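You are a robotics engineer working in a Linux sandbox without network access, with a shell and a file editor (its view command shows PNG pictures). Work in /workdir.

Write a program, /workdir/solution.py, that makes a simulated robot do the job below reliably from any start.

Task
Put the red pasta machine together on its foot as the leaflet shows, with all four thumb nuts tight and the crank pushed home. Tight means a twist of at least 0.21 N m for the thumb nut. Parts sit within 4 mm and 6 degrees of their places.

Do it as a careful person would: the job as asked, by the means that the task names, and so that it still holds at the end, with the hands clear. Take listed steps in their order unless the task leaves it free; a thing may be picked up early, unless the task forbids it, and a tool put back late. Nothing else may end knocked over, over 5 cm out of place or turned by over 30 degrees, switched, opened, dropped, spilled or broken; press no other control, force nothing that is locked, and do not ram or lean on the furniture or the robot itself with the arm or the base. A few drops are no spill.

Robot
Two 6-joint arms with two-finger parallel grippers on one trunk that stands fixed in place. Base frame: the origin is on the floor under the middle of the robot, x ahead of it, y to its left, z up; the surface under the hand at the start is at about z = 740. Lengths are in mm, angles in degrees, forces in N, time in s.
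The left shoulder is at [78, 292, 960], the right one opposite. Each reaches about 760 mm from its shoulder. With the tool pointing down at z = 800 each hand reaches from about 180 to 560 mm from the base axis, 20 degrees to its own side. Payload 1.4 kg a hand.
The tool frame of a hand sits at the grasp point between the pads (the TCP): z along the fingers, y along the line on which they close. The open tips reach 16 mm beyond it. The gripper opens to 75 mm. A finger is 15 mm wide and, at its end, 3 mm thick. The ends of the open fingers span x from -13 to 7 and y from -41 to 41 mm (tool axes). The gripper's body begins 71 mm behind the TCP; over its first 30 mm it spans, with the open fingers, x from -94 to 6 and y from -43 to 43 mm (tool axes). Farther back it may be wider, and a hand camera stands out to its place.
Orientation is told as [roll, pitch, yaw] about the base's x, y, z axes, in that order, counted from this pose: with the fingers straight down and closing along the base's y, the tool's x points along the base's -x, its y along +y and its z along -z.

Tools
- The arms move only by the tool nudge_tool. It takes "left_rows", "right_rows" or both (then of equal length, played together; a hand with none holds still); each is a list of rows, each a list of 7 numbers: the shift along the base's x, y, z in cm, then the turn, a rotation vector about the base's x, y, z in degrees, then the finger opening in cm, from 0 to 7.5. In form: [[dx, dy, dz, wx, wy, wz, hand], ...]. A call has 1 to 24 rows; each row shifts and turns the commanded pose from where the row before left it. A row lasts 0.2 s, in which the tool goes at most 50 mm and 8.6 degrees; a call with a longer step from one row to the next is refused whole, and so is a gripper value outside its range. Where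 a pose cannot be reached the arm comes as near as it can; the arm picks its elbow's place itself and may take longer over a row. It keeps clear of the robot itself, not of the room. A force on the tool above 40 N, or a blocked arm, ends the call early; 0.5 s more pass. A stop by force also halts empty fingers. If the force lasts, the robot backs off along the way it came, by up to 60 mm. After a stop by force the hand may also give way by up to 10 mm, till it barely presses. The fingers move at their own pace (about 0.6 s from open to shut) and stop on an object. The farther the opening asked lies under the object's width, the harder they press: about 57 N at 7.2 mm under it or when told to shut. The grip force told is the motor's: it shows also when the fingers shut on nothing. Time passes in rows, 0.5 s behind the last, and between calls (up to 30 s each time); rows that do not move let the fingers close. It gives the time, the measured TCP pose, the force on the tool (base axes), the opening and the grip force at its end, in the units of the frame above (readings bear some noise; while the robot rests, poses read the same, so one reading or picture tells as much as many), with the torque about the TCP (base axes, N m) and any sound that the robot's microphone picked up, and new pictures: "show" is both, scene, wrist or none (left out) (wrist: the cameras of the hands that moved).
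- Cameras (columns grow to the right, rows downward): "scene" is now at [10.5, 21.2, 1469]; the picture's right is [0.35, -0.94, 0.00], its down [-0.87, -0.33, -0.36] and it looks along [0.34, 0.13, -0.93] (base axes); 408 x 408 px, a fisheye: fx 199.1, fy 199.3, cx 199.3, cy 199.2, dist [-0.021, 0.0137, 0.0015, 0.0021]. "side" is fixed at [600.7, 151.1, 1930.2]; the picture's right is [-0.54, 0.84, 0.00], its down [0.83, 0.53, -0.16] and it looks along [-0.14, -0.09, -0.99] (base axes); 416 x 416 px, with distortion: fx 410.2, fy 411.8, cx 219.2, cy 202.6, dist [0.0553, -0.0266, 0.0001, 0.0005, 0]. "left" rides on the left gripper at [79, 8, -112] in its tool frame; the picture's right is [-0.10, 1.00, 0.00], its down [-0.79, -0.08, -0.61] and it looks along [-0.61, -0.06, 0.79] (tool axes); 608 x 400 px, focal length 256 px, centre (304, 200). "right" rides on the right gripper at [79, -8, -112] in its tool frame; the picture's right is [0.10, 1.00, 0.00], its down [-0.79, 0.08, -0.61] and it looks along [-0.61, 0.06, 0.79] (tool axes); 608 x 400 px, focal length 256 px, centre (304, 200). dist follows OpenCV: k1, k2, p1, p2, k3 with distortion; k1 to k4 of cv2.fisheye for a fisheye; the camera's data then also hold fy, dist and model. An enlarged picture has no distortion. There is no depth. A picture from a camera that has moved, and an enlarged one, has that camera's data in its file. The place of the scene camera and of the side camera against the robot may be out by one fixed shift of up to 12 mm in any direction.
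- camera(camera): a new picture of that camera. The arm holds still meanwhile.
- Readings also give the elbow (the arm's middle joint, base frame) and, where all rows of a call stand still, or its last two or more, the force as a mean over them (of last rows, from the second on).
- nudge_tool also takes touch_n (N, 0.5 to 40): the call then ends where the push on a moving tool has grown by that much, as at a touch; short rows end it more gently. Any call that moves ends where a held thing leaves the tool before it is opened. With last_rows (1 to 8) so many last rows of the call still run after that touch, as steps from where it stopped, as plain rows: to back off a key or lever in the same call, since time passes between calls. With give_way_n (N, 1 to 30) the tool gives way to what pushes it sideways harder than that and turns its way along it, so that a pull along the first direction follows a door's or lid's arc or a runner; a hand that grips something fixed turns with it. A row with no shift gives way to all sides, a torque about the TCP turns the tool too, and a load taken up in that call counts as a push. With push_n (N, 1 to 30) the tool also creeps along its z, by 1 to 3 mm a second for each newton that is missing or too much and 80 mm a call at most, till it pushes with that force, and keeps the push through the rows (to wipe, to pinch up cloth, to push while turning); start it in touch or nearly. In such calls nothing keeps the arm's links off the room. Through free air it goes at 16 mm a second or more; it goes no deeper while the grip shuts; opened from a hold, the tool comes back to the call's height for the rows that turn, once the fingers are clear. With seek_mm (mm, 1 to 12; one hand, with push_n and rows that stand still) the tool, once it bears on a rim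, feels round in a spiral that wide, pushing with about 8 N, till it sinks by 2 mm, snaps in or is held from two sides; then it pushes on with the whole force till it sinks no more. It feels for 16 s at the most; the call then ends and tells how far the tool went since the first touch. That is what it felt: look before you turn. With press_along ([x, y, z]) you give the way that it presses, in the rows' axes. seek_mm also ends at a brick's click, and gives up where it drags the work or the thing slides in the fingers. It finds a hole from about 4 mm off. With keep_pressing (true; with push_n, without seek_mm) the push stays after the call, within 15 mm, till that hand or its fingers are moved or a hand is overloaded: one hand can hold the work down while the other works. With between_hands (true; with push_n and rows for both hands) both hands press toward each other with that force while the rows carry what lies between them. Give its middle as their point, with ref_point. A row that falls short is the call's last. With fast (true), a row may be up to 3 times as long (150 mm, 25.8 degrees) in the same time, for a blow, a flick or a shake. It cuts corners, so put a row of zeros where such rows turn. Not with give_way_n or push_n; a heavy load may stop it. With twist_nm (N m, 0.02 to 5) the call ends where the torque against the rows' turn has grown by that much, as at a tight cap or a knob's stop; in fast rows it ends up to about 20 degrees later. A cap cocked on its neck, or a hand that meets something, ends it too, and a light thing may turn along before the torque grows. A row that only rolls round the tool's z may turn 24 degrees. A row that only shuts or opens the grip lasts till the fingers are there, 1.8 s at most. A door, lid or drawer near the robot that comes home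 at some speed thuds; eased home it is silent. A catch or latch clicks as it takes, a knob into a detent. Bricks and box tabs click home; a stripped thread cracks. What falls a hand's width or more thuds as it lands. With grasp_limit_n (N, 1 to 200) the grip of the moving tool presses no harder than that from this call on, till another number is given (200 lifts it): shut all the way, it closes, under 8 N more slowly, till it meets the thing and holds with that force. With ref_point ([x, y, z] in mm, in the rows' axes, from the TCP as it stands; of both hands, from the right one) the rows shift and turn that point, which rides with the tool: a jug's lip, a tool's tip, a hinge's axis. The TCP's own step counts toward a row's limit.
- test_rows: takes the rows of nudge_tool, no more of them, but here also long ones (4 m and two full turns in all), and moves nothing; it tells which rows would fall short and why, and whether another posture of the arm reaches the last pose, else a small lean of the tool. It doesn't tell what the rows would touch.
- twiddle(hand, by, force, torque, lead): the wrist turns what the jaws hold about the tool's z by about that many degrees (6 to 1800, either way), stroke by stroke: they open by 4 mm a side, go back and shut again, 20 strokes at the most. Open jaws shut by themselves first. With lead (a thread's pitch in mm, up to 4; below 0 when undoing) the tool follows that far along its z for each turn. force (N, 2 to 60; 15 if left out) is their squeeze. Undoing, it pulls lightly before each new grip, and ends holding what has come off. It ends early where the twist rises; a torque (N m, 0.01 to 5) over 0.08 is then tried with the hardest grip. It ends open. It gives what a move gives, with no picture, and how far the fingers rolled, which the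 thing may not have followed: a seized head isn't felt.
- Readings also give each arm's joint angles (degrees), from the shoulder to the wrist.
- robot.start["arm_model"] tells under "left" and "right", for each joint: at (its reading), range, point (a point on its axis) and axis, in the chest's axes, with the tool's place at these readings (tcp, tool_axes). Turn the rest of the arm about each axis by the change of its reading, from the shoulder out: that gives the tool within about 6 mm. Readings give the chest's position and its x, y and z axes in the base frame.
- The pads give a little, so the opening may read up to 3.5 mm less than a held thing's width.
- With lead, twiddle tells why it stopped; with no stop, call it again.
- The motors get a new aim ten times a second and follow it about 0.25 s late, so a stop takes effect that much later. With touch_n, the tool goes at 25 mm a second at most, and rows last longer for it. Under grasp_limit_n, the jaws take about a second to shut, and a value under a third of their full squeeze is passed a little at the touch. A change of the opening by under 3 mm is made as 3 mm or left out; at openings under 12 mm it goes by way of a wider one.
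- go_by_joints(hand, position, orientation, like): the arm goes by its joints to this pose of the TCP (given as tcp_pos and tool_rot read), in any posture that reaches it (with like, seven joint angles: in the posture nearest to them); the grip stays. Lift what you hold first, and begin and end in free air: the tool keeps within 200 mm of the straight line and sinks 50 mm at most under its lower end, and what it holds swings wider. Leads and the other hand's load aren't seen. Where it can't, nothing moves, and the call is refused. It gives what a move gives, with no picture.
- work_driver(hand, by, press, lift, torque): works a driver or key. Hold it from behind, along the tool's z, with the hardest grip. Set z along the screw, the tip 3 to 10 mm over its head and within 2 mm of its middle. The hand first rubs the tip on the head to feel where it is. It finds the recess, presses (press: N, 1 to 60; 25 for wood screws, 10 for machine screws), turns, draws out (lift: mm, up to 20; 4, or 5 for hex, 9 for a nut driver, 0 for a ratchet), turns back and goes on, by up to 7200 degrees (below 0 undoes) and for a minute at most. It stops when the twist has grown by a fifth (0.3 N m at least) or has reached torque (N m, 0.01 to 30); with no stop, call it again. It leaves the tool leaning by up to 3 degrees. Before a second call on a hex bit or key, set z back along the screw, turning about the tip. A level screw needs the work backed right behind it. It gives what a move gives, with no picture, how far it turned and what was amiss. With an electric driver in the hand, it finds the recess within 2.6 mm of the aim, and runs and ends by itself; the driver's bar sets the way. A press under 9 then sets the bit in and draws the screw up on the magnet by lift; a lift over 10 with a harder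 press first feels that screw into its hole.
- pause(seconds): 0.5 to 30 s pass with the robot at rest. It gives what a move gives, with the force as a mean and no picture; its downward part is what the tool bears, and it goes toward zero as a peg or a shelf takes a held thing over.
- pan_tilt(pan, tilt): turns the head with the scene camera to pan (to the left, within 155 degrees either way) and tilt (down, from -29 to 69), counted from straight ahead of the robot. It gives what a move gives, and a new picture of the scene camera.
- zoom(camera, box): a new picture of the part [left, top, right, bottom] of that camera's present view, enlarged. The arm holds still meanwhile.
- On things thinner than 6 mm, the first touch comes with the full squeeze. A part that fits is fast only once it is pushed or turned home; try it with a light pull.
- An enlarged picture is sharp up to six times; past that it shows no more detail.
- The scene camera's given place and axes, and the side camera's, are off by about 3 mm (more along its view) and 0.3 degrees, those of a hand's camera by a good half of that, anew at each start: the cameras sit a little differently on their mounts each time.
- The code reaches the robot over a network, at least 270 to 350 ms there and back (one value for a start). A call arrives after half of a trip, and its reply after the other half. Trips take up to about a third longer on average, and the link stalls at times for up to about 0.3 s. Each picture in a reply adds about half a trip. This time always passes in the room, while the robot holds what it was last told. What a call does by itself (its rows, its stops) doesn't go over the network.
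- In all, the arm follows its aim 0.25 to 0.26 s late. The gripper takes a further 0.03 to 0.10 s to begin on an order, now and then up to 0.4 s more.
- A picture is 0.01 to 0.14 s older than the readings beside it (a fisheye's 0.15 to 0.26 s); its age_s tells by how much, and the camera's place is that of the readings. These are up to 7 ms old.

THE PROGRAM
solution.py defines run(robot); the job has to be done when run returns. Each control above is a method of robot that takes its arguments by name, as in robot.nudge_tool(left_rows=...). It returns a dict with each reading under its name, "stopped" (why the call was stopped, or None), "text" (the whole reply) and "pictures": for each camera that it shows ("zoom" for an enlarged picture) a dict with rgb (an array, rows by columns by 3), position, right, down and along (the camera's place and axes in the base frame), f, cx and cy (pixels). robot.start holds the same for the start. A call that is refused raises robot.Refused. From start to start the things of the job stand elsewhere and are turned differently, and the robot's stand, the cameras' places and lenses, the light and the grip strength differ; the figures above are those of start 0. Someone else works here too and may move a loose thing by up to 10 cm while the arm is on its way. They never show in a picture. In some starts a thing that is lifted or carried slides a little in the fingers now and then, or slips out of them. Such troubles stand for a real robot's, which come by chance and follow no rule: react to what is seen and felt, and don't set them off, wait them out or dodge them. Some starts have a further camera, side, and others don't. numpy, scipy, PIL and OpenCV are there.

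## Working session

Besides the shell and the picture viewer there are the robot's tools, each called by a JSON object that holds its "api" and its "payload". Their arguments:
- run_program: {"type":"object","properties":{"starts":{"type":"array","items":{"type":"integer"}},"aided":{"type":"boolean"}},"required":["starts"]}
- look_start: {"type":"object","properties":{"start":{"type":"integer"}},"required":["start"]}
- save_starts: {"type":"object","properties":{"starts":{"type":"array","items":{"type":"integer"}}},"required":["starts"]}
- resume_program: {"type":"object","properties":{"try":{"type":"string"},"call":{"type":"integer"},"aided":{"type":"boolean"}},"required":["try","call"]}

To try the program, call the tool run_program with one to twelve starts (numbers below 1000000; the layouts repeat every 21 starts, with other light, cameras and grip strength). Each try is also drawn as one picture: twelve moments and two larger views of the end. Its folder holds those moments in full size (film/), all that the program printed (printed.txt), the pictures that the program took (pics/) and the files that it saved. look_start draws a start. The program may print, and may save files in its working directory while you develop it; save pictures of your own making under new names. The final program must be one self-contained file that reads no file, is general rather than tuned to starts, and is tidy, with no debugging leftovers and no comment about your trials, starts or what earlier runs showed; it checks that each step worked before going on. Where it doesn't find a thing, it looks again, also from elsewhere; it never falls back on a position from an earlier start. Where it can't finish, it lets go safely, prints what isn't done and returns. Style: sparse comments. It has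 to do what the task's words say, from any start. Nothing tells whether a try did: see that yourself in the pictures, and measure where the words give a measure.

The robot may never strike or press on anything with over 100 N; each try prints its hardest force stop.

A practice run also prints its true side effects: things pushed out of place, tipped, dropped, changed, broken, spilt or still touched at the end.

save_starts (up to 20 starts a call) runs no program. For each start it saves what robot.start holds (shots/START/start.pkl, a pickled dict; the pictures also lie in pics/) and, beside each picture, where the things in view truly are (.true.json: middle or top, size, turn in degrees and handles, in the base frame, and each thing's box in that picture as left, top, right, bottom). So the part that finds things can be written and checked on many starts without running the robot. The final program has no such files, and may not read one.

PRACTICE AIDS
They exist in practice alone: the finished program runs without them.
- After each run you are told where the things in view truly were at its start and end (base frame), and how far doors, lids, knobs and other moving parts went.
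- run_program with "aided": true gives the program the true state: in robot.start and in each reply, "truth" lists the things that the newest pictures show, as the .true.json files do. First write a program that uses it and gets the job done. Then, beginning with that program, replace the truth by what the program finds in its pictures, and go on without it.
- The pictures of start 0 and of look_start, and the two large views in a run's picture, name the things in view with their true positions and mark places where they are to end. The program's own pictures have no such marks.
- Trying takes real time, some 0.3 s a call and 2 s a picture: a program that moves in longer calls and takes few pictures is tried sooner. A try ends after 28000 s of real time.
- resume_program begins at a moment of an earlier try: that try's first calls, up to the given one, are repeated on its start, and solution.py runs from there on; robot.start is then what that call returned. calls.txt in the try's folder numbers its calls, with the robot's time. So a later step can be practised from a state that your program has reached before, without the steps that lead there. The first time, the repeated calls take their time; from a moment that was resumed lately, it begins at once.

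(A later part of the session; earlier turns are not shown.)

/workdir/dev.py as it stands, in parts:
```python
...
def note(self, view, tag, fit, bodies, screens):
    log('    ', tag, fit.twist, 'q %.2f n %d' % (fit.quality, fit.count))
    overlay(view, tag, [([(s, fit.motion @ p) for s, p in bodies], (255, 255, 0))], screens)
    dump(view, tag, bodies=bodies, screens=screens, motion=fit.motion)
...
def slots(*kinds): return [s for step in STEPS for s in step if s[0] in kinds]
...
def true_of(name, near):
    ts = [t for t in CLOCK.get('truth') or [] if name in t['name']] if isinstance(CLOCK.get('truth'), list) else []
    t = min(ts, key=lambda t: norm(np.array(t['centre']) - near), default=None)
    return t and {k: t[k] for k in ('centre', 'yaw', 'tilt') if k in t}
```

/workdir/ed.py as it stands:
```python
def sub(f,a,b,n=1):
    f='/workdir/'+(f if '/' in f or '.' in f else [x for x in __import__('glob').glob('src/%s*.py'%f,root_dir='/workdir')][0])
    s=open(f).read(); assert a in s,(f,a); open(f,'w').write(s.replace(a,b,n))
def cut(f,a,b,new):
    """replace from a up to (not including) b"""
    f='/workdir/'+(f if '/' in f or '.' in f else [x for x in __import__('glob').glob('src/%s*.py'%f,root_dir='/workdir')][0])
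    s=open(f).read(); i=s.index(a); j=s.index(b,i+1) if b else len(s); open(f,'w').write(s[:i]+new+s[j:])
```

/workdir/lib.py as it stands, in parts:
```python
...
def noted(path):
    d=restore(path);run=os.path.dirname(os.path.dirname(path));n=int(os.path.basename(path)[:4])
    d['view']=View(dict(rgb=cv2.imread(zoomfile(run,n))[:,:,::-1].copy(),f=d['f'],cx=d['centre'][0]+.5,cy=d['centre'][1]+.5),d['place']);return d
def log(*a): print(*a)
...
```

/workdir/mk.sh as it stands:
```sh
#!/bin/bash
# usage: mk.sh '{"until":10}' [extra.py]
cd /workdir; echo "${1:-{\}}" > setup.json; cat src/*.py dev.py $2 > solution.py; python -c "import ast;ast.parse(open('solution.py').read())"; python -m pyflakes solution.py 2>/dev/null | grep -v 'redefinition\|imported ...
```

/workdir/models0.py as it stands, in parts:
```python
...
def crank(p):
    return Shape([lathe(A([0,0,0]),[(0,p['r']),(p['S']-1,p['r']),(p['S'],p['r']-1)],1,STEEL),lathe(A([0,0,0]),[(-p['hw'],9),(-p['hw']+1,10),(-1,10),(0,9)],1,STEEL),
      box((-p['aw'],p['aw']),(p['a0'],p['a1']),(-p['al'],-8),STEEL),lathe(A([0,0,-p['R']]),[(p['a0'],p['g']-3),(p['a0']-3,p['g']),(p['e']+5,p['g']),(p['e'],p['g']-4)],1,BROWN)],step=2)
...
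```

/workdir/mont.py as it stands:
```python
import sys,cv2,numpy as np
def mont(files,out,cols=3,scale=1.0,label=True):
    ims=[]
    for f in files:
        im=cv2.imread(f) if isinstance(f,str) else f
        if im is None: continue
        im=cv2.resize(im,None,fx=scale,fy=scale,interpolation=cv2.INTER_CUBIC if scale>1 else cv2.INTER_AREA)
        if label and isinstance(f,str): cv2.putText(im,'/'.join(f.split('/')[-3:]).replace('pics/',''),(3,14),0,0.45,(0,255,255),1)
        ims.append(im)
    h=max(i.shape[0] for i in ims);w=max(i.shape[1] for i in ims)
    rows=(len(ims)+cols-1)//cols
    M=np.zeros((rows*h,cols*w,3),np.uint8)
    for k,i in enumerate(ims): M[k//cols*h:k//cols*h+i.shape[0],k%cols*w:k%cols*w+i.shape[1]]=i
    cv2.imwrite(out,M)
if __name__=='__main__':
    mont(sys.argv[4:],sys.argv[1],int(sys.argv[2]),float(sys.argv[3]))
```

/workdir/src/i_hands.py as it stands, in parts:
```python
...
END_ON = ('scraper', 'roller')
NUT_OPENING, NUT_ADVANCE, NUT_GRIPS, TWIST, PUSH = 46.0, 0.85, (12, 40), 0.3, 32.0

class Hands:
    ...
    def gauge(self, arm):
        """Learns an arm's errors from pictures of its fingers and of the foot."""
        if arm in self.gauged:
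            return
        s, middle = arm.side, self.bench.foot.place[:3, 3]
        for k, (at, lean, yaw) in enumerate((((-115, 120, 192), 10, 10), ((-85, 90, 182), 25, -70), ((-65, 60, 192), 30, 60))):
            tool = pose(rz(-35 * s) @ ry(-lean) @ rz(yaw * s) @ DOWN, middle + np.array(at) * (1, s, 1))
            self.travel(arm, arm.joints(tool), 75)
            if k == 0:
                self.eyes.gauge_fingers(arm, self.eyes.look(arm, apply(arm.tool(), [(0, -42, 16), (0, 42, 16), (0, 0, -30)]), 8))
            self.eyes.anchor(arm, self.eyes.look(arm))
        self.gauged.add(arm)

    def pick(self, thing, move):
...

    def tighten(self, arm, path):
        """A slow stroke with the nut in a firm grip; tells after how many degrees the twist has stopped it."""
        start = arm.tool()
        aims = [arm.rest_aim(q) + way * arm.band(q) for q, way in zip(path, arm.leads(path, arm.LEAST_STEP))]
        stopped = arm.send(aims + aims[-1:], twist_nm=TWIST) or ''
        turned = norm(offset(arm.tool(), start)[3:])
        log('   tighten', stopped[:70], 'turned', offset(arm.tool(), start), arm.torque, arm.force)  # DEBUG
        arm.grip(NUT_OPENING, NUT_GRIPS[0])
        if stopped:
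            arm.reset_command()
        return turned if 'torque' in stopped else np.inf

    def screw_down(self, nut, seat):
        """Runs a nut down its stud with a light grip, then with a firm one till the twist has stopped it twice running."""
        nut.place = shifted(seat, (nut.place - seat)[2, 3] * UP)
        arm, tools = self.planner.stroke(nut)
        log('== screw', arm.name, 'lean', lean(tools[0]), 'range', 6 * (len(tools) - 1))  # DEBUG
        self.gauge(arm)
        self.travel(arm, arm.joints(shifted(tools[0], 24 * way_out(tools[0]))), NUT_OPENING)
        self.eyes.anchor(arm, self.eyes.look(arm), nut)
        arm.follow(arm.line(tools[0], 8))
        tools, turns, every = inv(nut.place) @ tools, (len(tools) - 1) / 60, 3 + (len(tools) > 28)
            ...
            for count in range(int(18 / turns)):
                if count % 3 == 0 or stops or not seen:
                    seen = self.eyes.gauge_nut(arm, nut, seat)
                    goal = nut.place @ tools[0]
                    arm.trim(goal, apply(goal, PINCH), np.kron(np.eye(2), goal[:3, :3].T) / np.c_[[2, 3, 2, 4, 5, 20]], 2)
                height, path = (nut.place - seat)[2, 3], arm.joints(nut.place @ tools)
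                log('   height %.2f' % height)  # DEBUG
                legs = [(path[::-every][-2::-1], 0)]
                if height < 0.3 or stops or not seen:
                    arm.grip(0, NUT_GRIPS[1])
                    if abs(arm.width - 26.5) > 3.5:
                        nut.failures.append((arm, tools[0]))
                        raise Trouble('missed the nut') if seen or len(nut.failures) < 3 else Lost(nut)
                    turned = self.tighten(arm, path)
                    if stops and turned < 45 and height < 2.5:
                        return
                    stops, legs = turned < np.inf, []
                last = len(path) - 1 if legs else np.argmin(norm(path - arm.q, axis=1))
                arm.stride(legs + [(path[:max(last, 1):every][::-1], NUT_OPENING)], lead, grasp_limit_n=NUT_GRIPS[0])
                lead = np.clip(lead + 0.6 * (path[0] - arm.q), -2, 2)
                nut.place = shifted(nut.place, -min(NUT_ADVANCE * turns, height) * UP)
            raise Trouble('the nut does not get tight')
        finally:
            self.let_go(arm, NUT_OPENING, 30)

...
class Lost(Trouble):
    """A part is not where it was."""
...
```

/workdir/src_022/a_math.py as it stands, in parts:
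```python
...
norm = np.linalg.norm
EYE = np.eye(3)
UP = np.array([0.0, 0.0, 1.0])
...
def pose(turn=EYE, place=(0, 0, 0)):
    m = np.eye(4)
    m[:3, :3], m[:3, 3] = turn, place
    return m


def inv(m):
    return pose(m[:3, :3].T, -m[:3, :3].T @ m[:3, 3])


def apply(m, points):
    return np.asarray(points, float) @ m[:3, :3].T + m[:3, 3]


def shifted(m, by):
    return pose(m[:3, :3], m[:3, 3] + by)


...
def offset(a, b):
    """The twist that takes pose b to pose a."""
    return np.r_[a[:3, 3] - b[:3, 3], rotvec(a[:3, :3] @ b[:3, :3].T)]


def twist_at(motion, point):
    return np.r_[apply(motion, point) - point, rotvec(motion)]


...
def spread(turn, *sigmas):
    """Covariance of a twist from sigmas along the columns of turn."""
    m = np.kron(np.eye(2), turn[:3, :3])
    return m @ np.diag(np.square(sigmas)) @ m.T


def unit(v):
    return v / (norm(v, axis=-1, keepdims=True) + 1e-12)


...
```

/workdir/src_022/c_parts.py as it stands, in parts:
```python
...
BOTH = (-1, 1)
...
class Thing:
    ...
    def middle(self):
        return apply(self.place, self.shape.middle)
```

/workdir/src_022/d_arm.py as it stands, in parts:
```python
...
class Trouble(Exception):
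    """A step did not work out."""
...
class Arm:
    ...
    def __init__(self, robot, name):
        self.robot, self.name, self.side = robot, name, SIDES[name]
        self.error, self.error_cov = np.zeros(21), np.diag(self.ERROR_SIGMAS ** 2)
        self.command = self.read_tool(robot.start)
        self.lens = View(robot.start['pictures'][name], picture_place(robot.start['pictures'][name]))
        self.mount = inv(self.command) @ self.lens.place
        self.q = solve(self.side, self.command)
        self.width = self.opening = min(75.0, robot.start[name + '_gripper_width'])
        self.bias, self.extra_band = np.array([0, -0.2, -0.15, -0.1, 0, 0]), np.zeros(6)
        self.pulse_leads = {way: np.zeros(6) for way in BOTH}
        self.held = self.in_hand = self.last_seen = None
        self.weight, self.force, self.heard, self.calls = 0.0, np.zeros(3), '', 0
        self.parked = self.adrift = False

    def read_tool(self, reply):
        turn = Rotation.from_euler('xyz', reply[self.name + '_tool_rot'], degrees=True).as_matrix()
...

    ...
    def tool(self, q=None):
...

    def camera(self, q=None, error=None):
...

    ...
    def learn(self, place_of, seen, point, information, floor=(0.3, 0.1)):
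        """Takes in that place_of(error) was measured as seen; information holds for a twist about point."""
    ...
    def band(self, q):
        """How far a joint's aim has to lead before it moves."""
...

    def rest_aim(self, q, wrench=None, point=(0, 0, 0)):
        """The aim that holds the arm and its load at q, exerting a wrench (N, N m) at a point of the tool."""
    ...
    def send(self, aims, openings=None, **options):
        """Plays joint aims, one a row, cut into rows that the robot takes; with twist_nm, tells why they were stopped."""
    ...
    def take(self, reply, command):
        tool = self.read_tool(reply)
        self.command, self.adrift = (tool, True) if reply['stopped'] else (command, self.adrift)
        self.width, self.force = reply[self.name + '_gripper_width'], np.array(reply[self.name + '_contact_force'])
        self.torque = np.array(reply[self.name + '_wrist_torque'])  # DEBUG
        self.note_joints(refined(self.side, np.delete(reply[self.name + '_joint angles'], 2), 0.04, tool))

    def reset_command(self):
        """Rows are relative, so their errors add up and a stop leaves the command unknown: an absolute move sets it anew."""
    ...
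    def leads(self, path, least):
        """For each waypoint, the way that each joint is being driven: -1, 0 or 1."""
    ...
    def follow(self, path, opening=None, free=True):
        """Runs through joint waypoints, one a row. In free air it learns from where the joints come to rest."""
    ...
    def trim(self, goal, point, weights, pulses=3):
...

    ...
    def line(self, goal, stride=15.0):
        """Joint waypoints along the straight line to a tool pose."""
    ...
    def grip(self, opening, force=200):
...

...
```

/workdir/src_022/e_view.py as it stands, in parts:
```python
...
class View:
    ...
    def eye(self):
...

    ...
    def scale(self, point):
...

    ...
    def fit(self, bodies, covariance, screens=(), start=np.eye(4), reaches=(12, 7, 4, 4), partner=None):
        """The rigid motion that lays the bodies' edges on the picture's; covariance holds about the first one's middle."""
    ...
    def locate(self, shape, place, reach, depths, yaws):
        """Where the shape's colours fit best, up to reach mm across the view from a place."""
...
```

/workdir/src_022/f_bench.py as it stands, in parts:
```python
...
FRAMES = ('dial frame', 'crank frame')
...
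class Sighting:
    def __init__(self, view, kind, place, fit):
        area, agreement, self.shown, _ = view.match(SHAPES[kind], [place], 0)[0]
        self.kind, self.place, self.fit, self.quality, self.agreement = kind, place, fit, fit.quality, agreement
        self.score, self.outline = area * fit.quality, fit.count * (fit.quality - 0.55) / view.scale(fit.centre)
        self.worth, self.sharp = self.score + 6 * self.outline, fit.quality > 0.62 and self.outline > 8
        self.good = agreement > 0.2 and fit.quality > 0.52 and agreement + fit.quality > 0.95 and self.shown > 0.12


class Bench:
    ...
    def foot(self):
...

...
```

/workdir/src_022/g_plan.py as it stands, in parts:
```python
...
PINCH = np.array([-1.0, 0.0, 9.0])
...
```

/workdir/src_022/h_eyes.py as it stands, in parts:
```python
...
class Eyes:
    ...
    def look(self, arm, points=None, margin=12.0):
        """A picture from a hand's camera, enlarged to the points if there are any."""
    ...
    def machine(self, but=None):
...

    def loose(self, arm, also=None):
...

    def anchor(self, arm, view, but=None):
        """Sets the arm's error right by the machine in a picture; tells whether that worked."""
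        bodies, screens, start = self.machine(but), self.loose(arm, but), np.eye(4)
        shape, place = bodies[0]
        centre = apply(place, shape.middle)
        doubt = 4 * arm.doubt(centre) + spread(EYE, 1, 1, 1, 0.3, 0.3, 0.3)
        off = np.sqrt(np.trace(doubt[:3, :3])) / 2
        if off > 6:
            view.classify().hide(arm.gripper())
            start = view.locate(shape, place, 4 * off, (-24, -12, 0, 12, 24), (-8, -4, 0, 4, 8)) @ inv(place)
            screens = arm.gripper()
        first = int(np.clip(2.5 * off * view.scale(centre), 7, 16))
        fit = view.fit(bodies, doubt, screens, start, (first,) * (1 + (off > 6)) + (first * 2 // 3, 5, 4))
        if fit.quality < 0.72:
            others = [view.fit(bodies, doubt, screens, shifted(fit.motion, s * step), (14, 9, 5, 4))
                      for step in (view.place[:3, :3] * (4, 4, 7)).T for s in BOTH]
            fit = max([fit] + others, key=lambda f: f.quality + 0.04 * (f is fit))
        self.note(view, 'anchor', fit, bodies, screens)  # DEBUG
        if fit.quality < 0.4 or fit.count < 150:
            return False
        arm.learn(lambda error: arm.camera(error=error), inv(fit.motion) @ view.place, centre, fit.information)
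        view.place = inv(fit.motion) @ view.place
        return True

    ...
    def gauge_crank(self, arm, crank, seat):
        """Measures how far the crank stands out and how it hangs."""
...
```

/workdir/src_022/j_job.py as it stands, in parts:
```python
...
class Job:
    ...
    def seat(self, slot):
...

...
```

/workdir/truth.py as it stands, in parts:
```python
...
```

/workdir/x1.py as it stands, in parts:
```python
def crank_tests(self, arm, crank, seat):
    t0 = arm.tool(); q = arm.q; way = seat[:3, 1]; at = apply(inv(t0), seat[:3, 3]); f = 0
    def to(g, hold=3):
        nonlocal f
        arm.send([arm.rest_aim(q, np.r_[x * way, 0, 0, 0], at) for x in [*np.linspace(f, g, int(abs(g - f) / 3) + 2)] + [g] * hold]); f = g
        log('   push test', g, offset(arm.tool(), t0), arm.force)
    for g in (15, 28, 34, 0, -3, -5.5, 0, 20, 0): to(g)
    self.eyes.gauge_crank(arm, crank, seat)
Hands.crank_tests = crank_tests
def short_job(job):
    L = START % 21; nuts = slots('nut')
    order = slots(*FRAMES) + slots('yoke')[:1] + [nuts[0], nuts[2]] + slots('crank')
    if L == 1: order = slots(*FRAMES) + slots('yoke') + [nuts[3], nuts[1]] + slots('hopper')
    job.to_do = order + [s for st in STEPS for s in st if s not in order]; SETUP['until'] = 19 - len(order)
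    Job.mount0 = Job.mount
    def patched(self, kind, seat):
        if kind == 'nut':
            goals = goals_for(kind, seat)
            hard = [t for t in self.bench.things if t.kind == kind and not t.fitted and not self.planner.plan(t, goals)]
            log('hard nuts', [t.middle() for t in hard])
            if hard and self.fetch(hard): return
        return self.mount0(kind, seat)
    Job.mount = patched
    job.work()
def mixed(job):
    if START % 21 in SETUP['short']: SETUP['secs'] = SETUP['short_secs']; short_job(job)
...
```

```bash
cd /workdir; export OMP_NUM_THREADS=1 OPENBLAS_NUM_THREADS=1; grep -n "locate(" src/*.py | cut -c1-170; cat > t_first.py <<'E'
from lib import *
import re
for run in sorted(glob.glob('runs/02*')):
    L=open(run+'/log.txt').read().split('\n')
    for i,l in enumerate(L):
        if 'fingers [' in l and 'anchor' in L[i+1]:
            n=int(L[i+1].split()[0])
            try:d=noted(f'{run}/n/{n:04d}_anchor.pk')
            except Exception as e: print(e); continue
            v=d['view'];doubt=spread(EYE,30,30,30,6,6,6);t0=time.time();c=apply(d['bodies'][0][1],d['bodies'][0][0].middle)
            ray=unit(c-v.eye);ax=np.array([unit(np.cross(ray,UP)),np.cross(ray,unit(np.cross(ray,UP)))])
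            fs=[v.fit(d['bodies'],doubt,d['screens'],shifted(np.eye(4),np.array(s)@ax),(16,16,11,7,4)) for s in itertools.product(range(-42,43,14),repeat=2)]
            f=max(fs,key=lambda f:(f.quality-.3)*f.count)
            same=sum(norm(g.twist-f.twist)<4 for g in fs)
            print(run[5:],n,'q %.2f n %d'%(f.quality,f.count),f.twist.round(),'vs log',norm(f.twist-twist_at(d['motion'],c)).round(1),'hits',same,'other %.2f'%max(g.quality for g in fs if norm(g.twist-f.twist)>15),'t %.1f'%(time.time()-t0))
E
python t_first.py
```

```text
src/e_view.py:241:    def locate(self, shape, place, reach, depths, yaws):
src/h_eyes.py:56:            start = view.locate(shape, place, 4 * off, (-24, -12, 0, 12, 24), (-8, -4, 0, 4, 8)) @ inv(place)
020_start0 14 q 0.83 n 2045 [-3. -9.  3. -2. -2. -2.] vs log 0.2 hits 8 other 0.66 t 2.7
020_start0 111 q 0.84 n 2121 [ 1.  3. -0.  1. -1. -1.] vs log 0.0 hits 11 other 0.65 t 3.2
020_start16 14 q 0.79 n 2027 [-6. 23.  2.  2. -2.  4.] vs log 0.1 hits 11 other 0.66 t 2.7
020_start16 45 q 0.81 n 2058 [-3. -6.  5. -3. -1. -1.] vs log 0.7 hits 10 other 0.66 t 2.7
020_start18 14 q 0.82 n 2044 [10.  5.  2.  1. -2.  1.] vs log 0.2 hits 11 other 0.65 t 2.6
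020_start18 25 q 0.83 n 2032 [ 1. -3. -7. -2.  2.  1.] vs log 0.2 hits 10 other 0.70 t 2.7
020_start19 14 q 0.83 n 2024 [ 10.  27. -15.   3.   1.   1.] vs log 0.4 hits 8 other 0.70 t 2.5
020_start19 37 q 0.82 n 2008 [ 4. 20. -0.  1. -3.  5.] vs log 0.1 hits 11 other 0.68 t 2.5
021_start21 14 q 0.82 n 2033 [ -2. -11.   3.  -2.  -2.  -3.] vs log 0.2 hits 9 other 0.63 t 2.6
021_start21 47 q 0.83 n 2058 [ 4.  4. -1.  1. -2. -1.] vs log 0.1 hits 12 other 0.70 t 2.5
021_start28 14 q 0.79 n 1954 [12. 15.  4.  3. -2. -0.] vs log 0.2 hits 11 other 0.62 t 2.5
021_start28 78 q 0.81 n 2134 [ 2.  4. -5. -1.  1.  0.] vs log 0.6 hits 8 other 0.71 t 2.5
021_start30 14 q 0.81 n 2169 [  3. -10. -10.  -1.  -0.  -0.] vs log 0.1 hits 9 other 0.70 t 2.4
021_start30 41 q 0.81 n 2046 [ 3. -5. -4.  1. -1. -2.] vs log 0.2 hits 11 other 0.63 t 2.5
021_start37 14 q 0.81 n 2076 [-4. 22.  2.  2. -2.  4.] vs log 0.8 hits 10 other 0.70 t 2.4
021_start37 60 q 0.77 n 2009 [-1. -8.  4. -3. -1. -1.] vs log 0.4 hits 9 other 0.62 t 2.6
021_start41 14 q 0.79 n 2120 [ -8.  -0. -12.   0.   1.  -1.] vs log 0.0 hits 8 other 0.64 t 2.8
021_start41 79 q 0.82 n 2261 [ 2. -6. -4.  1. -0. -2.] vs log 0.1 hits 11 other 0.64 t 3.2
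022_start43 14 q 0.80 n 2197 [ -5.  13. -17.   4.   1.  -5.] vs log 0.3 hits 8 other 0.68 t 2.8
022_start43 70 q 0.82 n 2156 [  4.  -1. -10.   1.   1.  -2.] vs log 0.0 hits 10 other 0.66 t 3.3
022_start44 14 q 0.82 n 2028 [  0. -22.   3.  -2.  -2.  -4.] vs log 0.4 hits 10 other 0.65 t 2.8
022_start44 48 q 0.82 n 2270 [-10.  -7.  -8.  -2.   1.   3.] vs log 0.2 hits 11 other 0.67 t 3.2
022_start49 14 q 0.81 n 2041 [ 1. 10. -0.  2. -2. -1.] vs log 0.1 hits 11 other 0.63 t 2.6
022_start49 75 q 0.83 n 2083 [-6.  0. -6. -1.  1. -0.] vs log 224.2 hits 10 other 0.69 t 2.5
022_start54 14 q 0.82 n 2087 [ 5.  3. -3.  1. -0. -1.] vs log 0.1 hits 11 other 0.67 t 2.5
022_start54 62 q 0.82 n 2080 [ 6.  1. -3. -0. -1.  0.] vs log 0.6 hits 9 other 0.65 t 2.4
```

```bash
cd /workdir; python - <<'E'
from ed import *
cut('h_', "        bodies, screens, start = self.machine(but)", "        arm.learn(lambda error: arm.camera(error=error), inv(fit.motion)", '''        bodies, screens = self.machine(but), self.loose(arm, but)
        centre = self.bench.foot.middle()
        doubt = 4 * arm.doubt(centre) + spread(EYE, 1, 1, 1, 0.3, 0.3, 0.3)
        off = np.sqrt(np.trace(doubt[:3, :3])) / 2
        first = int(np.clip(2.5 * off * view.scale(centre), 7, 16))
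        fit = view.fit(bodies, doubt, screens, reaches=(first, first * 2 // 3, 5, 4))
        if off > 6:
            shifts = itertools.product(range(-51, 52, 17), repeat=2)
            others = [view.fit(bodies, doubt, screens, pose(EYE, view.place[:3, :2] @ s), (16, 16, 11, 7, 4)) for s in shifts]
            fit = max([fit] + others, key=lambda f: (f.quality - 0.3) * f.count)
        if fit.quality < 0.72:
            others = [view.fit(bodies, doubt, screens, shifted(fit.motion, s * step), (14, 9, 5, 4))
                      for step in (view.place[:3, :3] * (4, 4, 7)).T for s in BOTH]
            fit = max([fit] + others, key=lambda f: f.quality + 0.04 * (f is fit))
        self.note(view, 'anchor', fit, bodies, screens)  # DEBUG
        if fit.quality < (0.55 if off > 6 else 0.4) or fit.count < (900 if off > 6 else 150):
            arm.error_cov = arm.error_cov + np.diag(arm.ERROR_SIGMAS ** 2) / 8 * (fit.count > 900 and off < 20)
            return False
''')
s=open('src/e_view.py').read(); i=s.index("\n    def locate("); open('src/e_view.py','w').write(s[:i])
sub('i_', """        s, middle = arm.side, self.bench.foot.place[:3, 3]
""", """        s, middle, good = arm.side, self.bench.foot.place[:3, 3], 0
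""")
sub('i_', """            self.eyes.anchor(arm, self.eyes.look(arm))
        self.gauged.add(arm)
""", """            good += self.eyes.anchor(arm, self.eyes.look(arm))
        if good < 2:
            raise Trouble(f'the {arm.name} hand does not see the foot')
        self.gauged.add(arm)
""")
sub('f_', "fit.quality > 0.62 and self.outline > 8", "fit.quality > 0.62 and self.outline > 8 and agreement > SHARP_MIN")
E
grep -h " spot \[" runs/02*/log.txt | grep -v "^ *\(8\|9\|1[0-9]\)[0-9] .*agree -0.[6-9]" | sed -E "s/.*agree ([-0-9.]+) q ([0-9.]+) shown ([0-9.]+).*/\1 \2 \3/" | awk '$1<0.25 && $2>0.6' | sort -n | tr '\n' ';'; grep -n "^PINCH\|^LOWEST\|^HOVER" src/*.py;  grep -n "def stroke" -A32 src/g_plan.py | sed -n 12,80p; grep -n "^class Grasps" -A62 src/g_plan.py
```

```text
-0.16 0.81 1.00;0.05 0.72 1.00;0.11 0.72 1.00;0.14 0.72 1.00;0.14 0.73 0.99;0.22 0.78 1.00;0.22 0.85 0.97;src/g_plan.py:5:PINCH = np.array([-1.0, 0.0, 9.0])
src/g_plan.py:503:LOWEST = np.array([(6, 0, 16), (-6, 0, 16), (-25, 0, -5), (-65, 0, -38), (-100, 0, -62), (110, 0, -105)], float)
173-        self.bench, self.arms, self.known = bench, arms, {}
174-
175-    def grasps(self, kind):
176-        if kind not in self.known:
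177-            self.known[kind] = Grasps(kind)
178-        return self.known[kind]
179-
180-    def clearance(self, centres, radii, but=(), cap=ROOMY, table=True):
181-        """The least gap, up to cap, between each row of balls and the room."""
182-        points, radii = centres.reshape(-1, 3), np.broadcast_to(radii, centres.shape[:2]).ravel()
183-        above = points[:, 2] - TABLE_Z - radii
184-        gaps = np.minimum(cap, above + np.minimum(3, 3 * above + 2)) if table else np.full(len(points), float(cap))
185-        for normal, level in self.bench.walls:
186-            gaps = np.minimum(gaps, level - 5 - points @ normal - radii)
187-        x, y, z = points.T.copy()
188-        for shape, place in self.bench.bodies(but) + [(TRUNK, np.eye(4))]:
189-            corners = apply(place, shape.corners)
190-            low, high, reach = corners.min(0), corners.max(0), radii + cap
191-            i = np.flatnonzero((z - reach < high[2]) & (y - reach < high[1]) & (y + reach > low[1]))
192-            i = i[(x[i] - reach[i] < high[0]) & (x[i] + reach[i] > low[0])]
193-            local = apply(inv(place), points[i])
194-            for piece in shape.pieces if len(i) else []:
--
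378:    def stroke(self, nut):
379-        """The arm and the tool poses of the longest stroke that turns a nut clockwise on its stud."""
380-        best = (0, None, None)
381-        for arm, tilt in itertools.product(self.arms, range(-54, 55, 9)):
382-            turns = [rz(a) @ ry(tilt) @ DOWN for a in range(0, -720, -6)]
383-            tools = np.array([pose(turn, apply(nut.place, (0, 0, 12)) - turn @ PINCH) for turn in turns])
384-            q, cost = self.strain(arm, tools, -10 * UP, 40, 8)
385-            free = np.isfinite(cost)
386-            if free.any():
387-                free[free] = self.arm_clearance(arm, q[free], [28, 48], [nut], 6) > 0.5
388-            first = 0
389-            for i in np.flatnonzero(free):
390-                first = first if i and free[i - 1] and np.abs(q[i] - q[i - 1]).max() < 25 else i
391-                start = max(first, i - 32)
392-                worth = (i - start) / (1 + cost[start:i + 1].mean() / 12)
393-                best = max(best, (worth, arm, tools[start:i + 1]), key=lambda b: b[0])
394-        if not best[0]:
395-            raise Trouble('the nut cannot be turned')
396-        return best[1:]
397-
398-    def pushing_grip(self, crank, seat):
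399-        """The arm and the grip on the crank's hub with which it is best pushed in."""
400-        grasps, push, best = self.grasps('crank'), np.r_[seat[:3, 1], 0, 0, 0], (np.inf, None, None)
401-        among = np.flatnonzero(norm(carried(grasps.tools, PINCH[None])[:, 0, ::2], axis=1) < 4)
402-        for arm in self.arms:
403-            costs = self.picks(arm, crank, seat, grasps, among)[0] / 3 + crank.shunned(arm, grasps.tools[among])
404-            for i in np.flatnonzero(np.isfinite(costs)):
405-                q = arm.joints(seat @ grasps.tools[among[i]])
406-                cost = costs[i] + 100 * np.abs(torques(arm.side, q, seat[:3, 3], push)[3:]).max() + (16 - slack(q)).clip(0)
407-                best = min(best, (cost, arm, grasps.tools[among[i]]), key=lambda b: b[0])
408-        if best[1] is None:
409-            raise Trouble('the crank cannot be pushed')
410-        return best[1:]
76:class Grasps:
77-    """Tool poses in a part's frame that pinch it without touching it elsewhere."""
78-
79-    def __init__(self, kind):
80-        rows = []
81-        for point, axis, width, cost, rough in sites(kind):
82-            first = unit(np.cross(axis, Z if abs(axis[2]) < 0.999 else Y))
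83-            backs = (0,) if kind == 'chute' else (0, 3)
84-            for along, y, back in itertools.product([rot(axis * a) @ first for a in range(0, 360, 9)], (axis, -axis), backs):
85-                turn = np.c_[np.cross(y, along), y, along]
86-                rows.append((pose(turn, point - turn @ PINCH - back * along), width, cost + back / 2, rough))
87-        tools, widths, costs, rough = map(np.array, zip(*rows))
88-        free = (SHAPES[kind].distance(finger_centres(tools, widths + 4)) > np.tile(FINGER_BALLS[:, 3], 2) + 0.3).all(1)
89-        near = ARM_BALLS[ARM_BALLS[:, 0] == 6]
90-        free &= (SHAPES[kind].distance(carried(tools, near[:, 1:4])) > near[:, 4]).all(1)
91-        if kind == 'scraper':
92-            ends = carried(np.linalg.inv(tools), np.array([(0, -83, 7), (0, 83, 7)])) - LENS
93-            costs = costs + 4 * ~((unit(ends) @ GAZE > 0.82) & (ends[..., 0] > -70)).any(1)
94-        self.tools, self.widths, self.costs, self.rough = tools[free], widths[free], costs[free], rough[free]
95-        self.grips, self.spans = self.tools, self.widths
96-
97-    def slanted(self, shape, reached):
98-        """The same grips, taken at a slant: the part turns as the pads close on it."""
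99-        angles = np.array([(a, b) for a in (0, -15, 15, -29, 29, -42, 42) for b in (0, -20, 20, -40, 40) if 0 < np.hypot(a, b) < 52])
100-        tools = self.tools[:, None] @ np.array([nudged(np.eye(4), (0, 0, 0, a, 0, b), PINCH) for a, b in angles])
101-        i, j = np.nonzero(reached(tools))
102-        tools, spans, caught = tools[i, j], np.full(len(i), np.inf), np.zeros((len(i), 2), bool)
103-        pads = np.tile((FINGER_BALLS[:, 2] < 10) & (FINGER_BALLS[:, 2] > -8), 2)
104-        for extra in np.arange(44, -8, -4):
105-            gaps = shape.distance(finger_centres(tools, (self.widths[i] + extra).clip(0))) - np.tile(FINGER_BALLS[:, 3], 2)
106-            spans = np.where((gaps.min(1) > -0.3) & ((extra == 44) | (spans == self.widths[i] + extra + 4)), self.widths[i] + extra, spans)
107-            caught |= (pads & (gaps < -0.5)).reshape(len(i), 2, len(FINGER_BALLS)).any(2)
108-        good = caught.all(1) & (spans < 68)
109-        other, i, j = copy.copy(self), i[good], j[good]
110-        other.tools, other.spans, other.grips, other.widths = tools[good], spans[good], self.tools[i], self.widths[i]
111-        other.costs, other.rough = self.costs[i] + 2 + (norm(angles[j] * (1, 0.7), axis=1) / 13) ** 2, np.ones(len(i), bool)
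112-        return other
113-
114-
115-def way_out(tools):
116-    """The steepest way up that keeps the fingers in their planes."""
117-    y = tools[..., :3, 1]
118-    return unit(UP - y * y[..., 2:] - 0.05 * tools[..., :3, 2])
119-
120-
121-def raised(tools, by):
122-    tools = tools.copy()
123-    tools[..., :3, 3] += by
124-    return tools
125-
126-
127-# ---------------------------------------------------------------- planning
128-
129-ROOMY, HOVER, OTHER_ARM = 10.0, 45.0, 265.0
130-PARK = np.array([-8.0, -25, 108, 75, 90, 0])
131-ALOFT = np.array([-6.0, -25, 100, 25, 90, 0])
132-
133-
134-class Target:
135-    """A pose to bring a part to, from so far along a direction; the hand may have to shift on from there."""
136-
137-    def __init__(self, place, cost=0.0, entry=30.0, way=UP, seat=None, turned=False, onward=None):
138-        self.place, self.cost, self.entry, self.way = place, cost, entry, way
```

```bash
cd /workdir; python - <<'E'
from ed import *
sub('f_', "SHARP_MIN", "-0.4")
sub('i_', "NUT_OPENING, NUT_ADVANCE, NUT_GRIPS, TWIST, PUSH = 46.0, 0.85, (12, 40), 0.3, 32.0", "NUT_OPENING, NUT_ADVANCE, LIGHT_GRIP, TWIST, PUSH = 46.0, 0.85, 12, 0.26, 32.0")
cut('i_', "    def tighten(self, arm, path):", "    def screw_down(", '''    def tighten(self, arm, path):
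        """A slow stroke with the nut in the hardest grip; tells whether it has withstood the twist."""
        start, path = arm.tool(), path[:22]
        aims = [arm.rest_aim(q) + way * arm.band(q) for q, way in zip(path, arm.leads(path, arm.LEAST_STEP))]
        stopped = arm.send(aims + aims[-1:] * 2, twist_nm=TWIST) or ''
        held = 'torque' in stopped or 'left the tool' in stopped or not stopped and arm.torque[2] > TWIST + 0.2
        log('   tighten', held, stopped[:70], 'turned', offset(arm.tool(), start), arm.torque, arm.force)  # DEBUG
        arm.grip(NUT_OPENING, LIGHT_GRIP)
        if stopped:
            arm.reset_command()
        return held

''')
sub('i_', "till the twist has stopped it twice running.", "till it has withstood the twist twice running.")
cut('i_', "                if height < 0.3 or stops or not seen:", "                last = len(path) - 1 if legs", '''                if height < 1.1 or stops or not seen:
                    arm.grip(0)
                    if abs(arm.width - 26) > 4:
                        nut.failures.append((arm, tools[0]))
                        raise Trouble('missed the nut') if seen or len(nut.failures) < 3 else Lost(nut)
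                    stops, legs = (stops + 1) * self.tighten(arm, path), []
                    if stops > 1 and height < 1.5:
                        return
''')
sub('i_', "grasp_limit_n=NUT_GRIPS[0])", "grasp_limit_n=LIGHT_GRIP)")
sub('d_', "        self.torque = np.array(reply[self.name + '_wrist_torque'])  # DEBUG\n", "        self.torque = np.array(reply[self.name + '_wrist_torque'])\n")
sub('d_', "self.weight, self.force, self.heard, self.calls = 0.0, np.zeros(3), '', 0", "self.weight, self.force, self.torque, self.heard, self.calls = 0.0, np.zeros(3), np.zeros(3), '', 0")
s=open('x1.py').read()
j=s.index('Hands.crank_tests')
s='''def crank_tests(self, arm, crank, seat):
    way = seat[:3, 1]; S = {}
    def zero(): S.update(t0=arm.tool(), q=arm.q, at=apply(inv(arm.tool()), seat[:3, 3]), f=0)
    def say(tag): log('   TEST', tag, offset(arm.tool(), S['t0']), arm.force, 'w', arm.width, true_of('crank', crank.middle()), 'click' in arm.heard)
    def to(g, hold=3):
        arm.send([arm.rest_aim(S['q'], np.r_[x * way, 0, 0, 0], S['at']) for x in [*np.linspace(S['f'], g, int(abs(g - S['f']) / 3) + 2)] + [g] * hold]); S['f'] = g; say('push %g' % g)
    def pull():
        for g in (0, -6, 0, 10, 0): to(g)
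    def raw(**k):
        r = arm.robot.nudge_tool(**{arm.name + '_rows': [[0, 0, 0, 0, 0, 0, 0]] * 15}, **k); arm.take(r, arm.read_tool(r)); arm.heard = r['text']; say(str(k))
        arm.command = arm.read_tool(r); arm.send([arm.rest_aim(S['q'])] * 3); arm.reset_command(); S['f'] = 0
    zero(); pull()
    arm.grip(26); g = shifted(arm.tool(), -5 * way); arm.follow(arm.line(g, 3)); arm.trim(g, apply(g, PINCH), np.eye(6) / 1.5, 2); arm.grip(0); say('regrip'); zero()
    for g in (15, 28, 36): to(g)
    pull()
    for k in (dict(push_n=30, press_along=way.round(3).tolist()), dict(push_n=25, seek_mm=2, press_along=way.round(3).tolist())):
        try: raw(**k); pull()
        except Exception as e: log('TEST failed', e)
    self.eyes.gauge_crank(arm, crank, seat)
    for out in (12, 24):
        for far in (-out, 0): arm.follow(arm.line(shifted(S['t0'], far * way), 3), free=False); say('moved %g' % far)
        for g in (10, 30): to(g)
        pull()
    self.eyes.gauge_crank(arm, crank, seat)
'''+s[j:]
s=s.replace("    if L == 1: order", "    if L in (4, 13): order = slots('crank frame', 'crank')\n    if L == 1: order")
open('x1.py','w').write(s)
E
grep -n "def screw_down" -A38 src/i_hands.py | tail -26
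```

```text
369-                if count % 3 == 0 or stops or not seen:
370-                    seen = self.eyes.gauge_nut(arm, nut, seat)
371-                    goal = nut.place @ tools[0]
372-                    arm.trim(goal, apply(goal, PINCH), np.kron(np.eye(2), goal[:3, :3].T) / np.c_[[2, 3, 2, 4, 5, 20]], 2)
373-                height, path = (nut.place - seat)[2, 3], arm.joints(nut.place @ tools)
374-                log('   height %.2f' % height)  # DEBUG
375-                legs = [(path[::-every][-2::-1], 0)]
376-                if height < 1.1 or stops or not seen:
377-                    arm.grip(0)
378-                    if abs(arm.width - 26) > 4:
379-                        nut.failures.append((arm, tools[0]))
380-                        raise Trouble('missed the nut') if seen or len(nut.failures) < 3 else Lost(nut)
381-                    stops, legs = (stops + 1) * self.tighten(arm, path), []
382-                    if stops > 1 and height < 1.5:
383-                        return
384-                last = len(path) - 1 if legs else np.argmin(norm(path - arm.q, axis=1))
385-                arm.stride(legs + [(path[:max(last, 1):every][::-1], NUT_OPENING)], lead, grasp_limit_n=LIGHT_GRIP)
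386-                lead = np.clip(lead + 0.6 * (path[0] - arm.q), -2, 2)
387-                nut.place = shifted(nut.place, -min(NUT_ADVANCE * turns, height) * UP)
388-            raise Trouble('the nut does not get tight')
389-        finally:
390-            self.let_go(arm, NUT_OPENING, 30)
391-
392-    def swing_down(self, arm, seat):
393-        """Lets the crank down along its arc, the handle turning in a light grip."""
394-        start, tool = offset(inv(seat) @ arm.held.place, np.eye(4))[4], arm.tool()
```

```bash
cd /workdir; python - <<'E'
from ed import *
sub('i_', "if stops > 1 and height < 1.5:", "if stops > 1 and height < 2:")
s=open('x1.py').read()
s=s.replace("[nuts[0], nuts[2]] + slots('crank')","[nuts[0]] + slots('crank')").replace("[nuts[3], nuts[1]] + slots('hopper')","slots('hopper') + [nuts[2], nuts[1]]").replace("    if L == 1: order", "    if L == 10: order = slots(*FRAMES, 'chute', 'crank')\n    if L == 1: order")
s=s.replace("slots('yoke') + slots('hopper') + [nuts[2], nuts[1]]","slots('yoke') + [nuts[3], nuts[0]] + slots('hopper')")
open('x1.py','w').write(s)
E
tail -22 x1.py | head -8; ./mk.sh '{"secs":3500,"troubles":7,"call_fn":"mixed","short":[1,4,7,10],"short_secs":1100}' x1.py; cp -r src src_023
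```

```text
    self.eyes.gauge_crank(arm, crank, seat)
Hands.crank_tests = crank_tests
def short_job(job):
    L = START % 21; nuts = slots('nut')
    order = slots(*FRAMES) + slots('yoke')[:1] + [nuts[0]] + slots('crank')
    if L in (4, 13): order = slots('crank frame', 'crank')
    if L == 10: order = slots(*FRAMES, 'chute', 'crank')
    if L == 1: order = slots(*FRAMES) + slots('yoke') + [nuts[3], nuts[0]] + slots('hopper')
```

{"api": "run_program", "payload": {"starts": [64,46,70,52], "aided": true}}

```text
start 64: the program ran to its end; ended at 988 s after 422 calls; force stops 0; side effects: none; picture: runs/023_start64/film.png
truly, at the start (base frame, mm): dial side frame middle [535.0, 146.0, 771.0], turned 53.0 degrees; crank side frame middle [673.0, -126.0, 771.0], turned 91.0 degrees; dough chute middle [353.0, 65.0, 758.0], turned -5.0 degrees; scraper middle [420.0, -238.0, 755.0], turned -97.0 degrees; steel roller middle [300.0, -356.0, 758.0], turned 89.0 degrees; yoke middle [529.0, 265.0, 760.0], turned 98.0 degrees; scraper middle [490.0, -287.0, 753.0], turned -62.0 degrees; steel roller middle [373.0, -232.0, 760.0], turned -97.0 degrees; yoke middle [552.0, 345.0, 760.0], turned -66.0 degrees; brass bearing middle [375.0, 414.0, 755.0], turned -71.0 degrees; brass bearing middle [530.0, 468.0, 755.0], turned -51.0 degrees; brass bearing middle [315.0, 162.0, 755.0], turned -176.0 degrees; brass bearing middle [470.0, 420.0, 755.0], turned -119.0 degrees; hopper middle [373.0, 273.0, 758.0], turned -87.0 degrees; crank middle [431.0, -453.0, 750.0], turned -95.0 degrees; thumb nut middle [542.0, -163.0, 748.0], turned 79.0 degrees
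truly, at the end (base frame, mm): dial side frame middle [514.0, 93.0, 819.0], turned -90.0 degrees; crank side frame middle [515.0, -93.0, 819.0], turned -90.0 degrees; dough chute middle [353.0, 65.0, 758.0], turned -5.0 degrees; scraper middle [420.0, -238.0, 755.0], turned -97.0 degrees; steel roller middle [300.0, -356.0, 758.0], turned 89.0 degrees; yoke middle [514.0, -88.0, 870.0], turned -90.0 degrees; scraper middle [490.0, -287.0, 753.0], turned -62.0 degrees; steel roller middle [373.0, -232.0, 760.0], turned -97.0 degrees; yoke middle [516.0, 86.0, 870.0], turned -90.0 degrees; brass bearing middle [375.0, 414.0, 755.0], turned -71.0 degrees; brass bearing middle [530.0, 468.0, 755.0], turned -51.0 degrees; brass bearing middle [315.0, 162.0, 755.0], turned -176.0 degrees; brass bearing middle [470.0, 420.0, 755.0], turned -119.0 degrees; hopper middle [516.0, 0.0, 892.0], turned -90.0 degrees; crank middle [431.0, -453.0, 750.0], turned -95.0 degrees; thumb nut middle [472.0, 87.0, 890.0], turned 61.0 degrees
left 12 calls 422 sim 986 real 1620 cpu 47

start 46: the program ran to its end; ended at 873 s after 402 calls; force stops 0; side effects: none; picture: runs/023_start46/film.png
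truly, at the start (base frame, mm): dial side frame middle [459.0, 164.0, 771.0], turned -177.0 degrees; crank side frame middle [563.0, -276.0, 771.0], turned -98.0 degrees; dough chute middle [349.0, 83.0, 758.0], turned 70.0 degrees; scraper middle [588.0, -173.0, 747.0], turned -29.0 degrees; steel roller middle [281.0, -128.0, 752.0], turned 92.0 degrees; yoke middle [465.0, 520.0, 760.0], turned 101.0 degrees; scraper middle [566.0, -416.0, 747.0], turned 6.0 degrees; steel roller middle [388.0, -250.0, 760.0], turned -90.0 degrees; yoke middle [561.0, 145.0, 760.0], turned 73.0 degrees; brass bearing middle [608.0, 325.0, 755.0], turned -67.0 degrees; brass bearing middle [480.0, 433.0, 755.0], turned -173.0 degrees; brass bearing middle [498.0, 265.0, 755.0], turned -33.0 degrees; brass bearing middle [531.0, 404.0, 755.0], turned 25.0 degrees; hopper middle [368.0, 366.0, 758.0], turned -83.0 degrees; crank middle [366.0, -426.0, 750.0], turned -77.0 degrees; thumb nut middle [571.0, -352.0, 748.0], turned 6.0 degrees
truly, at the end (base frame, mm): dial side frame middle [459.0, 164.0, 771.0], turned -177.0 degrees; crank side frame middle [514.0, -92.0, 819.0], turned -90.0 degrees; dough chute middle [349.0, 83.0, 758.0], turned 70.0 degrees; scraper middle [560.0, -182.0, 742.0], turned -33.0 degrees; steel roller middle [281.0, -128.0, 752.0], turned 92.0 degrees; yoke middle [465.0, 520.0, 760.0], turned 101.0 degrees; scraper middle [566.0, -416.0, 747.0], turned 6.0 degrees; steel roller middle [387.0, -250.0, 760.0], turned -90.0 degrees; yoke middle [561.0, 145.0, 760.0], turned 73.0 degrees; brass bearing middle [608.0, 325.0, 755.0], turned -67.0 degrees; brass bearing middle [480.0, 433.0, 755.0], turned -173.0 degrees; brass bearing middle [498.0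, 265.0, 755.0], turned -33.0 degrees; brass bearing middle [531.0, 404.0, 755.0], turned 25.0 degrees; hopper middle [368.0, 366.0, 758.0], turned -83.0 degrees; crank middle [573.0, -153.0, 752.0], turned -82.0 degrees; thumb nut middle [571.0, -352.0, 748.0], turned 6.0 degrees
<run_path>.Lost: the crank is gone
left 18 calls 402 sim 871 real 1592 cpu 47

start 70: the program ran to its end; ended at 1115 s after 499 calls; force stops 0; side effects: none; picture: runs/023_start70/film.png
truly, at the start (base frame, mm): dial side frame middle [407.0, 163.0, 771.0], turned -104.0 degrees; crank side frame middle [683.0, -232.0, 771.0], turned 70.0 degrees; dough chute middle [352.0, -56.0, 758.0], turned -8.0 degrees; scraper middle [644.0, -127.0, 747.0], turned 178.0 degrees; steel roller middle [319.0, -261.0, 760.0], turned -91.0 degrees; yoke middle [495.0, 499.0, 760.0], turned -47.0 degrees; scraper middle [643.0, -389.0, 747.0], turned -90.0 degrees; steel roller middle [468.0, -277.0, 760.0], turned -16.0 degrees; yoke middle [538.0, 168.0, 760.0], turned 62.0 degrees; brass bearing middle [513.0, 267.0, 755.0], turned -53.0 degrees; brass bearing middle [568.0, 414.0, 755.0], turned 145.0 degrees; brass bearing middle [472.0, 286.0, 755.0], turned 0.0 degrees; brass bearing middle [560.0, 355.0, 755.0], turned -134.0 degrees; hopper middle [376.0, 323.0, 758.0], turned -88.0 degrees; crank middle [407.0, -445.0, 750.0], turned -88.0 degrees; thumb nut middle [743.0, -43.0, 748.0], turned 61.0 degrees
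truly, at the end (base frame, mm): dial side frame middle [516.0, 93.0, 819.0], turned -90.0 degrees; crank side frame middle [515.0, -93.0, 819.0], turned -90.0 degrees; dough chute middle [352.0, -56.0, 758.0], turned -8.0 degrees; scraper middle [359.0, -500.0, 747.0], turned 151.0 degrees; steel roller middle [319.0, -261.0, 760.0], turned -91.0 degrees; yoke middle [495.0, 499.0, 760.0], turned -47.0 degrees; scraper middle [643.0, -389.0, 747.0], turned -90.0 degrees; steel roller middle [468.0, -277.0, 760.0], turned -16.0 degrees; yoke middle [514.0, -88.0, 870.0], turned 90.0 degrees; brass bearing middle [513.0, 267.0, 755.0], turned -53.0 degrees; brass bearing middle [568.0, 414.0, 755.0], turned 145.0 degrees; brass bearing middle [472.0, 286.0, 755.0], turned 0.0 degrees; brass bearing middle [560.0, 355.0, 755.0], turned -134.0 degrees; hopper middle [376.0, 323.0, 758.0], turned -88.0 degrees; crank middle [513.0, -131.0, 787.0], turned -90.0 degrees; thumb nut middle [701.0, -79.0, 748.0], turned 61.0 degrees
left 15 calls 496 sim 1111 real 1898 cpu 59

start 52: the program ran to its end; ended at 943 s after 402 calls; force stops 0; side effects: none; picture: runs/023_start52/film.png
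truly, at the start (base frame, mm): dial side frame middle [536.0, 135.0, 771.0], turned -94.0 degrees; crank side frame middle [596.0, -511.0, 771.0], turned -120.0 degrees; dough chute middle [674.0, -149.0, 758.0], turned 123.0 degrees; scraper middle [544.0, -274.0, 747.0], turned 110.0 degrees; steel roller middle [335.0, -300.0, 760.0], turned -90.0 degrees; yoke middle [559.0, 199.0, 760.0], turned -99.0 degrees; scraper middle [342.0, -132.0, 747.0], turned -137.0 degrees; steel roller middle [388.0, -300.0, 760.0], turned -90.0 degrees; yoke middle [343.0, 321.0, 760.0], turned 104.0 degrees; brass bearing middle [482.0, 477.0, 755.0], turned 116.0 degrees; brass bearing middle [603.0, 272.0, 755.0], turned 99.0 degrees; brass bearing middle [479.0, 317.0, 755.0], turned 126.0 degrees; brass bearing middle [524.0, 284.0, 755.0], turned 61.0 degrees; hopper middle [370.0, 166.0, 758.0], turned -55.0 degrees; crank middle [470.0, -495.0, 750.0], turned -84.0 degrees; thumb nut middle [613.0, -259.0, 748.0], turned 86.0 degrees
truly, at the end (base frame, mm): dial side frame middle [516.0, 43.0, 819.0], turned -91.0 degrees; crank side frame middle [514.0, -144.0, 819.0], turned -90.0 degrees; dough chute middle [505.0, -42.0, 837.0], turned -80.0 degrees; scraper middle [544.0, -274.0, 747.0], turned 110.0 degrees; steel roller middle [335.0, -300.0, 760.0], turned -90.0 degrees; yoke middle [559.0, 199.0, 760.0], turned -99.0 degrees; scraper middle [342.0, -132.0, 747.0], turned -137.0 degrees; steel roller middle [388.0, -300.0, 760.0], turned -90.0 degrees; yoke middle [343.0, 321.0, 760.0], turned 104.0 degrees; brass bearing middle [482.0, 477.0, 755.0], turned 116.0 degrees; brass bearing middle [603.0, 272.0, 755.0], turned 99.0 degrees; brass bearing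 middle [479.0, 317.0, 755.0], turned 126.0 degrees; brass bearing middle [524.0, 284.0, 755.0], turned 61.0 degrees; hopper middle [370.0, 166.0, 758.0], turned -55.0 degrees; crank middle [470.0, -495.0, 750.0], turned -84.0 degrees; thumb nut middle [345.0, -466.0, 748.0], turned 45.0 degrees
<run_path>.Lost: the chute is gone
left 17 calls 402 sim 941 real 1509 cpu 286
```

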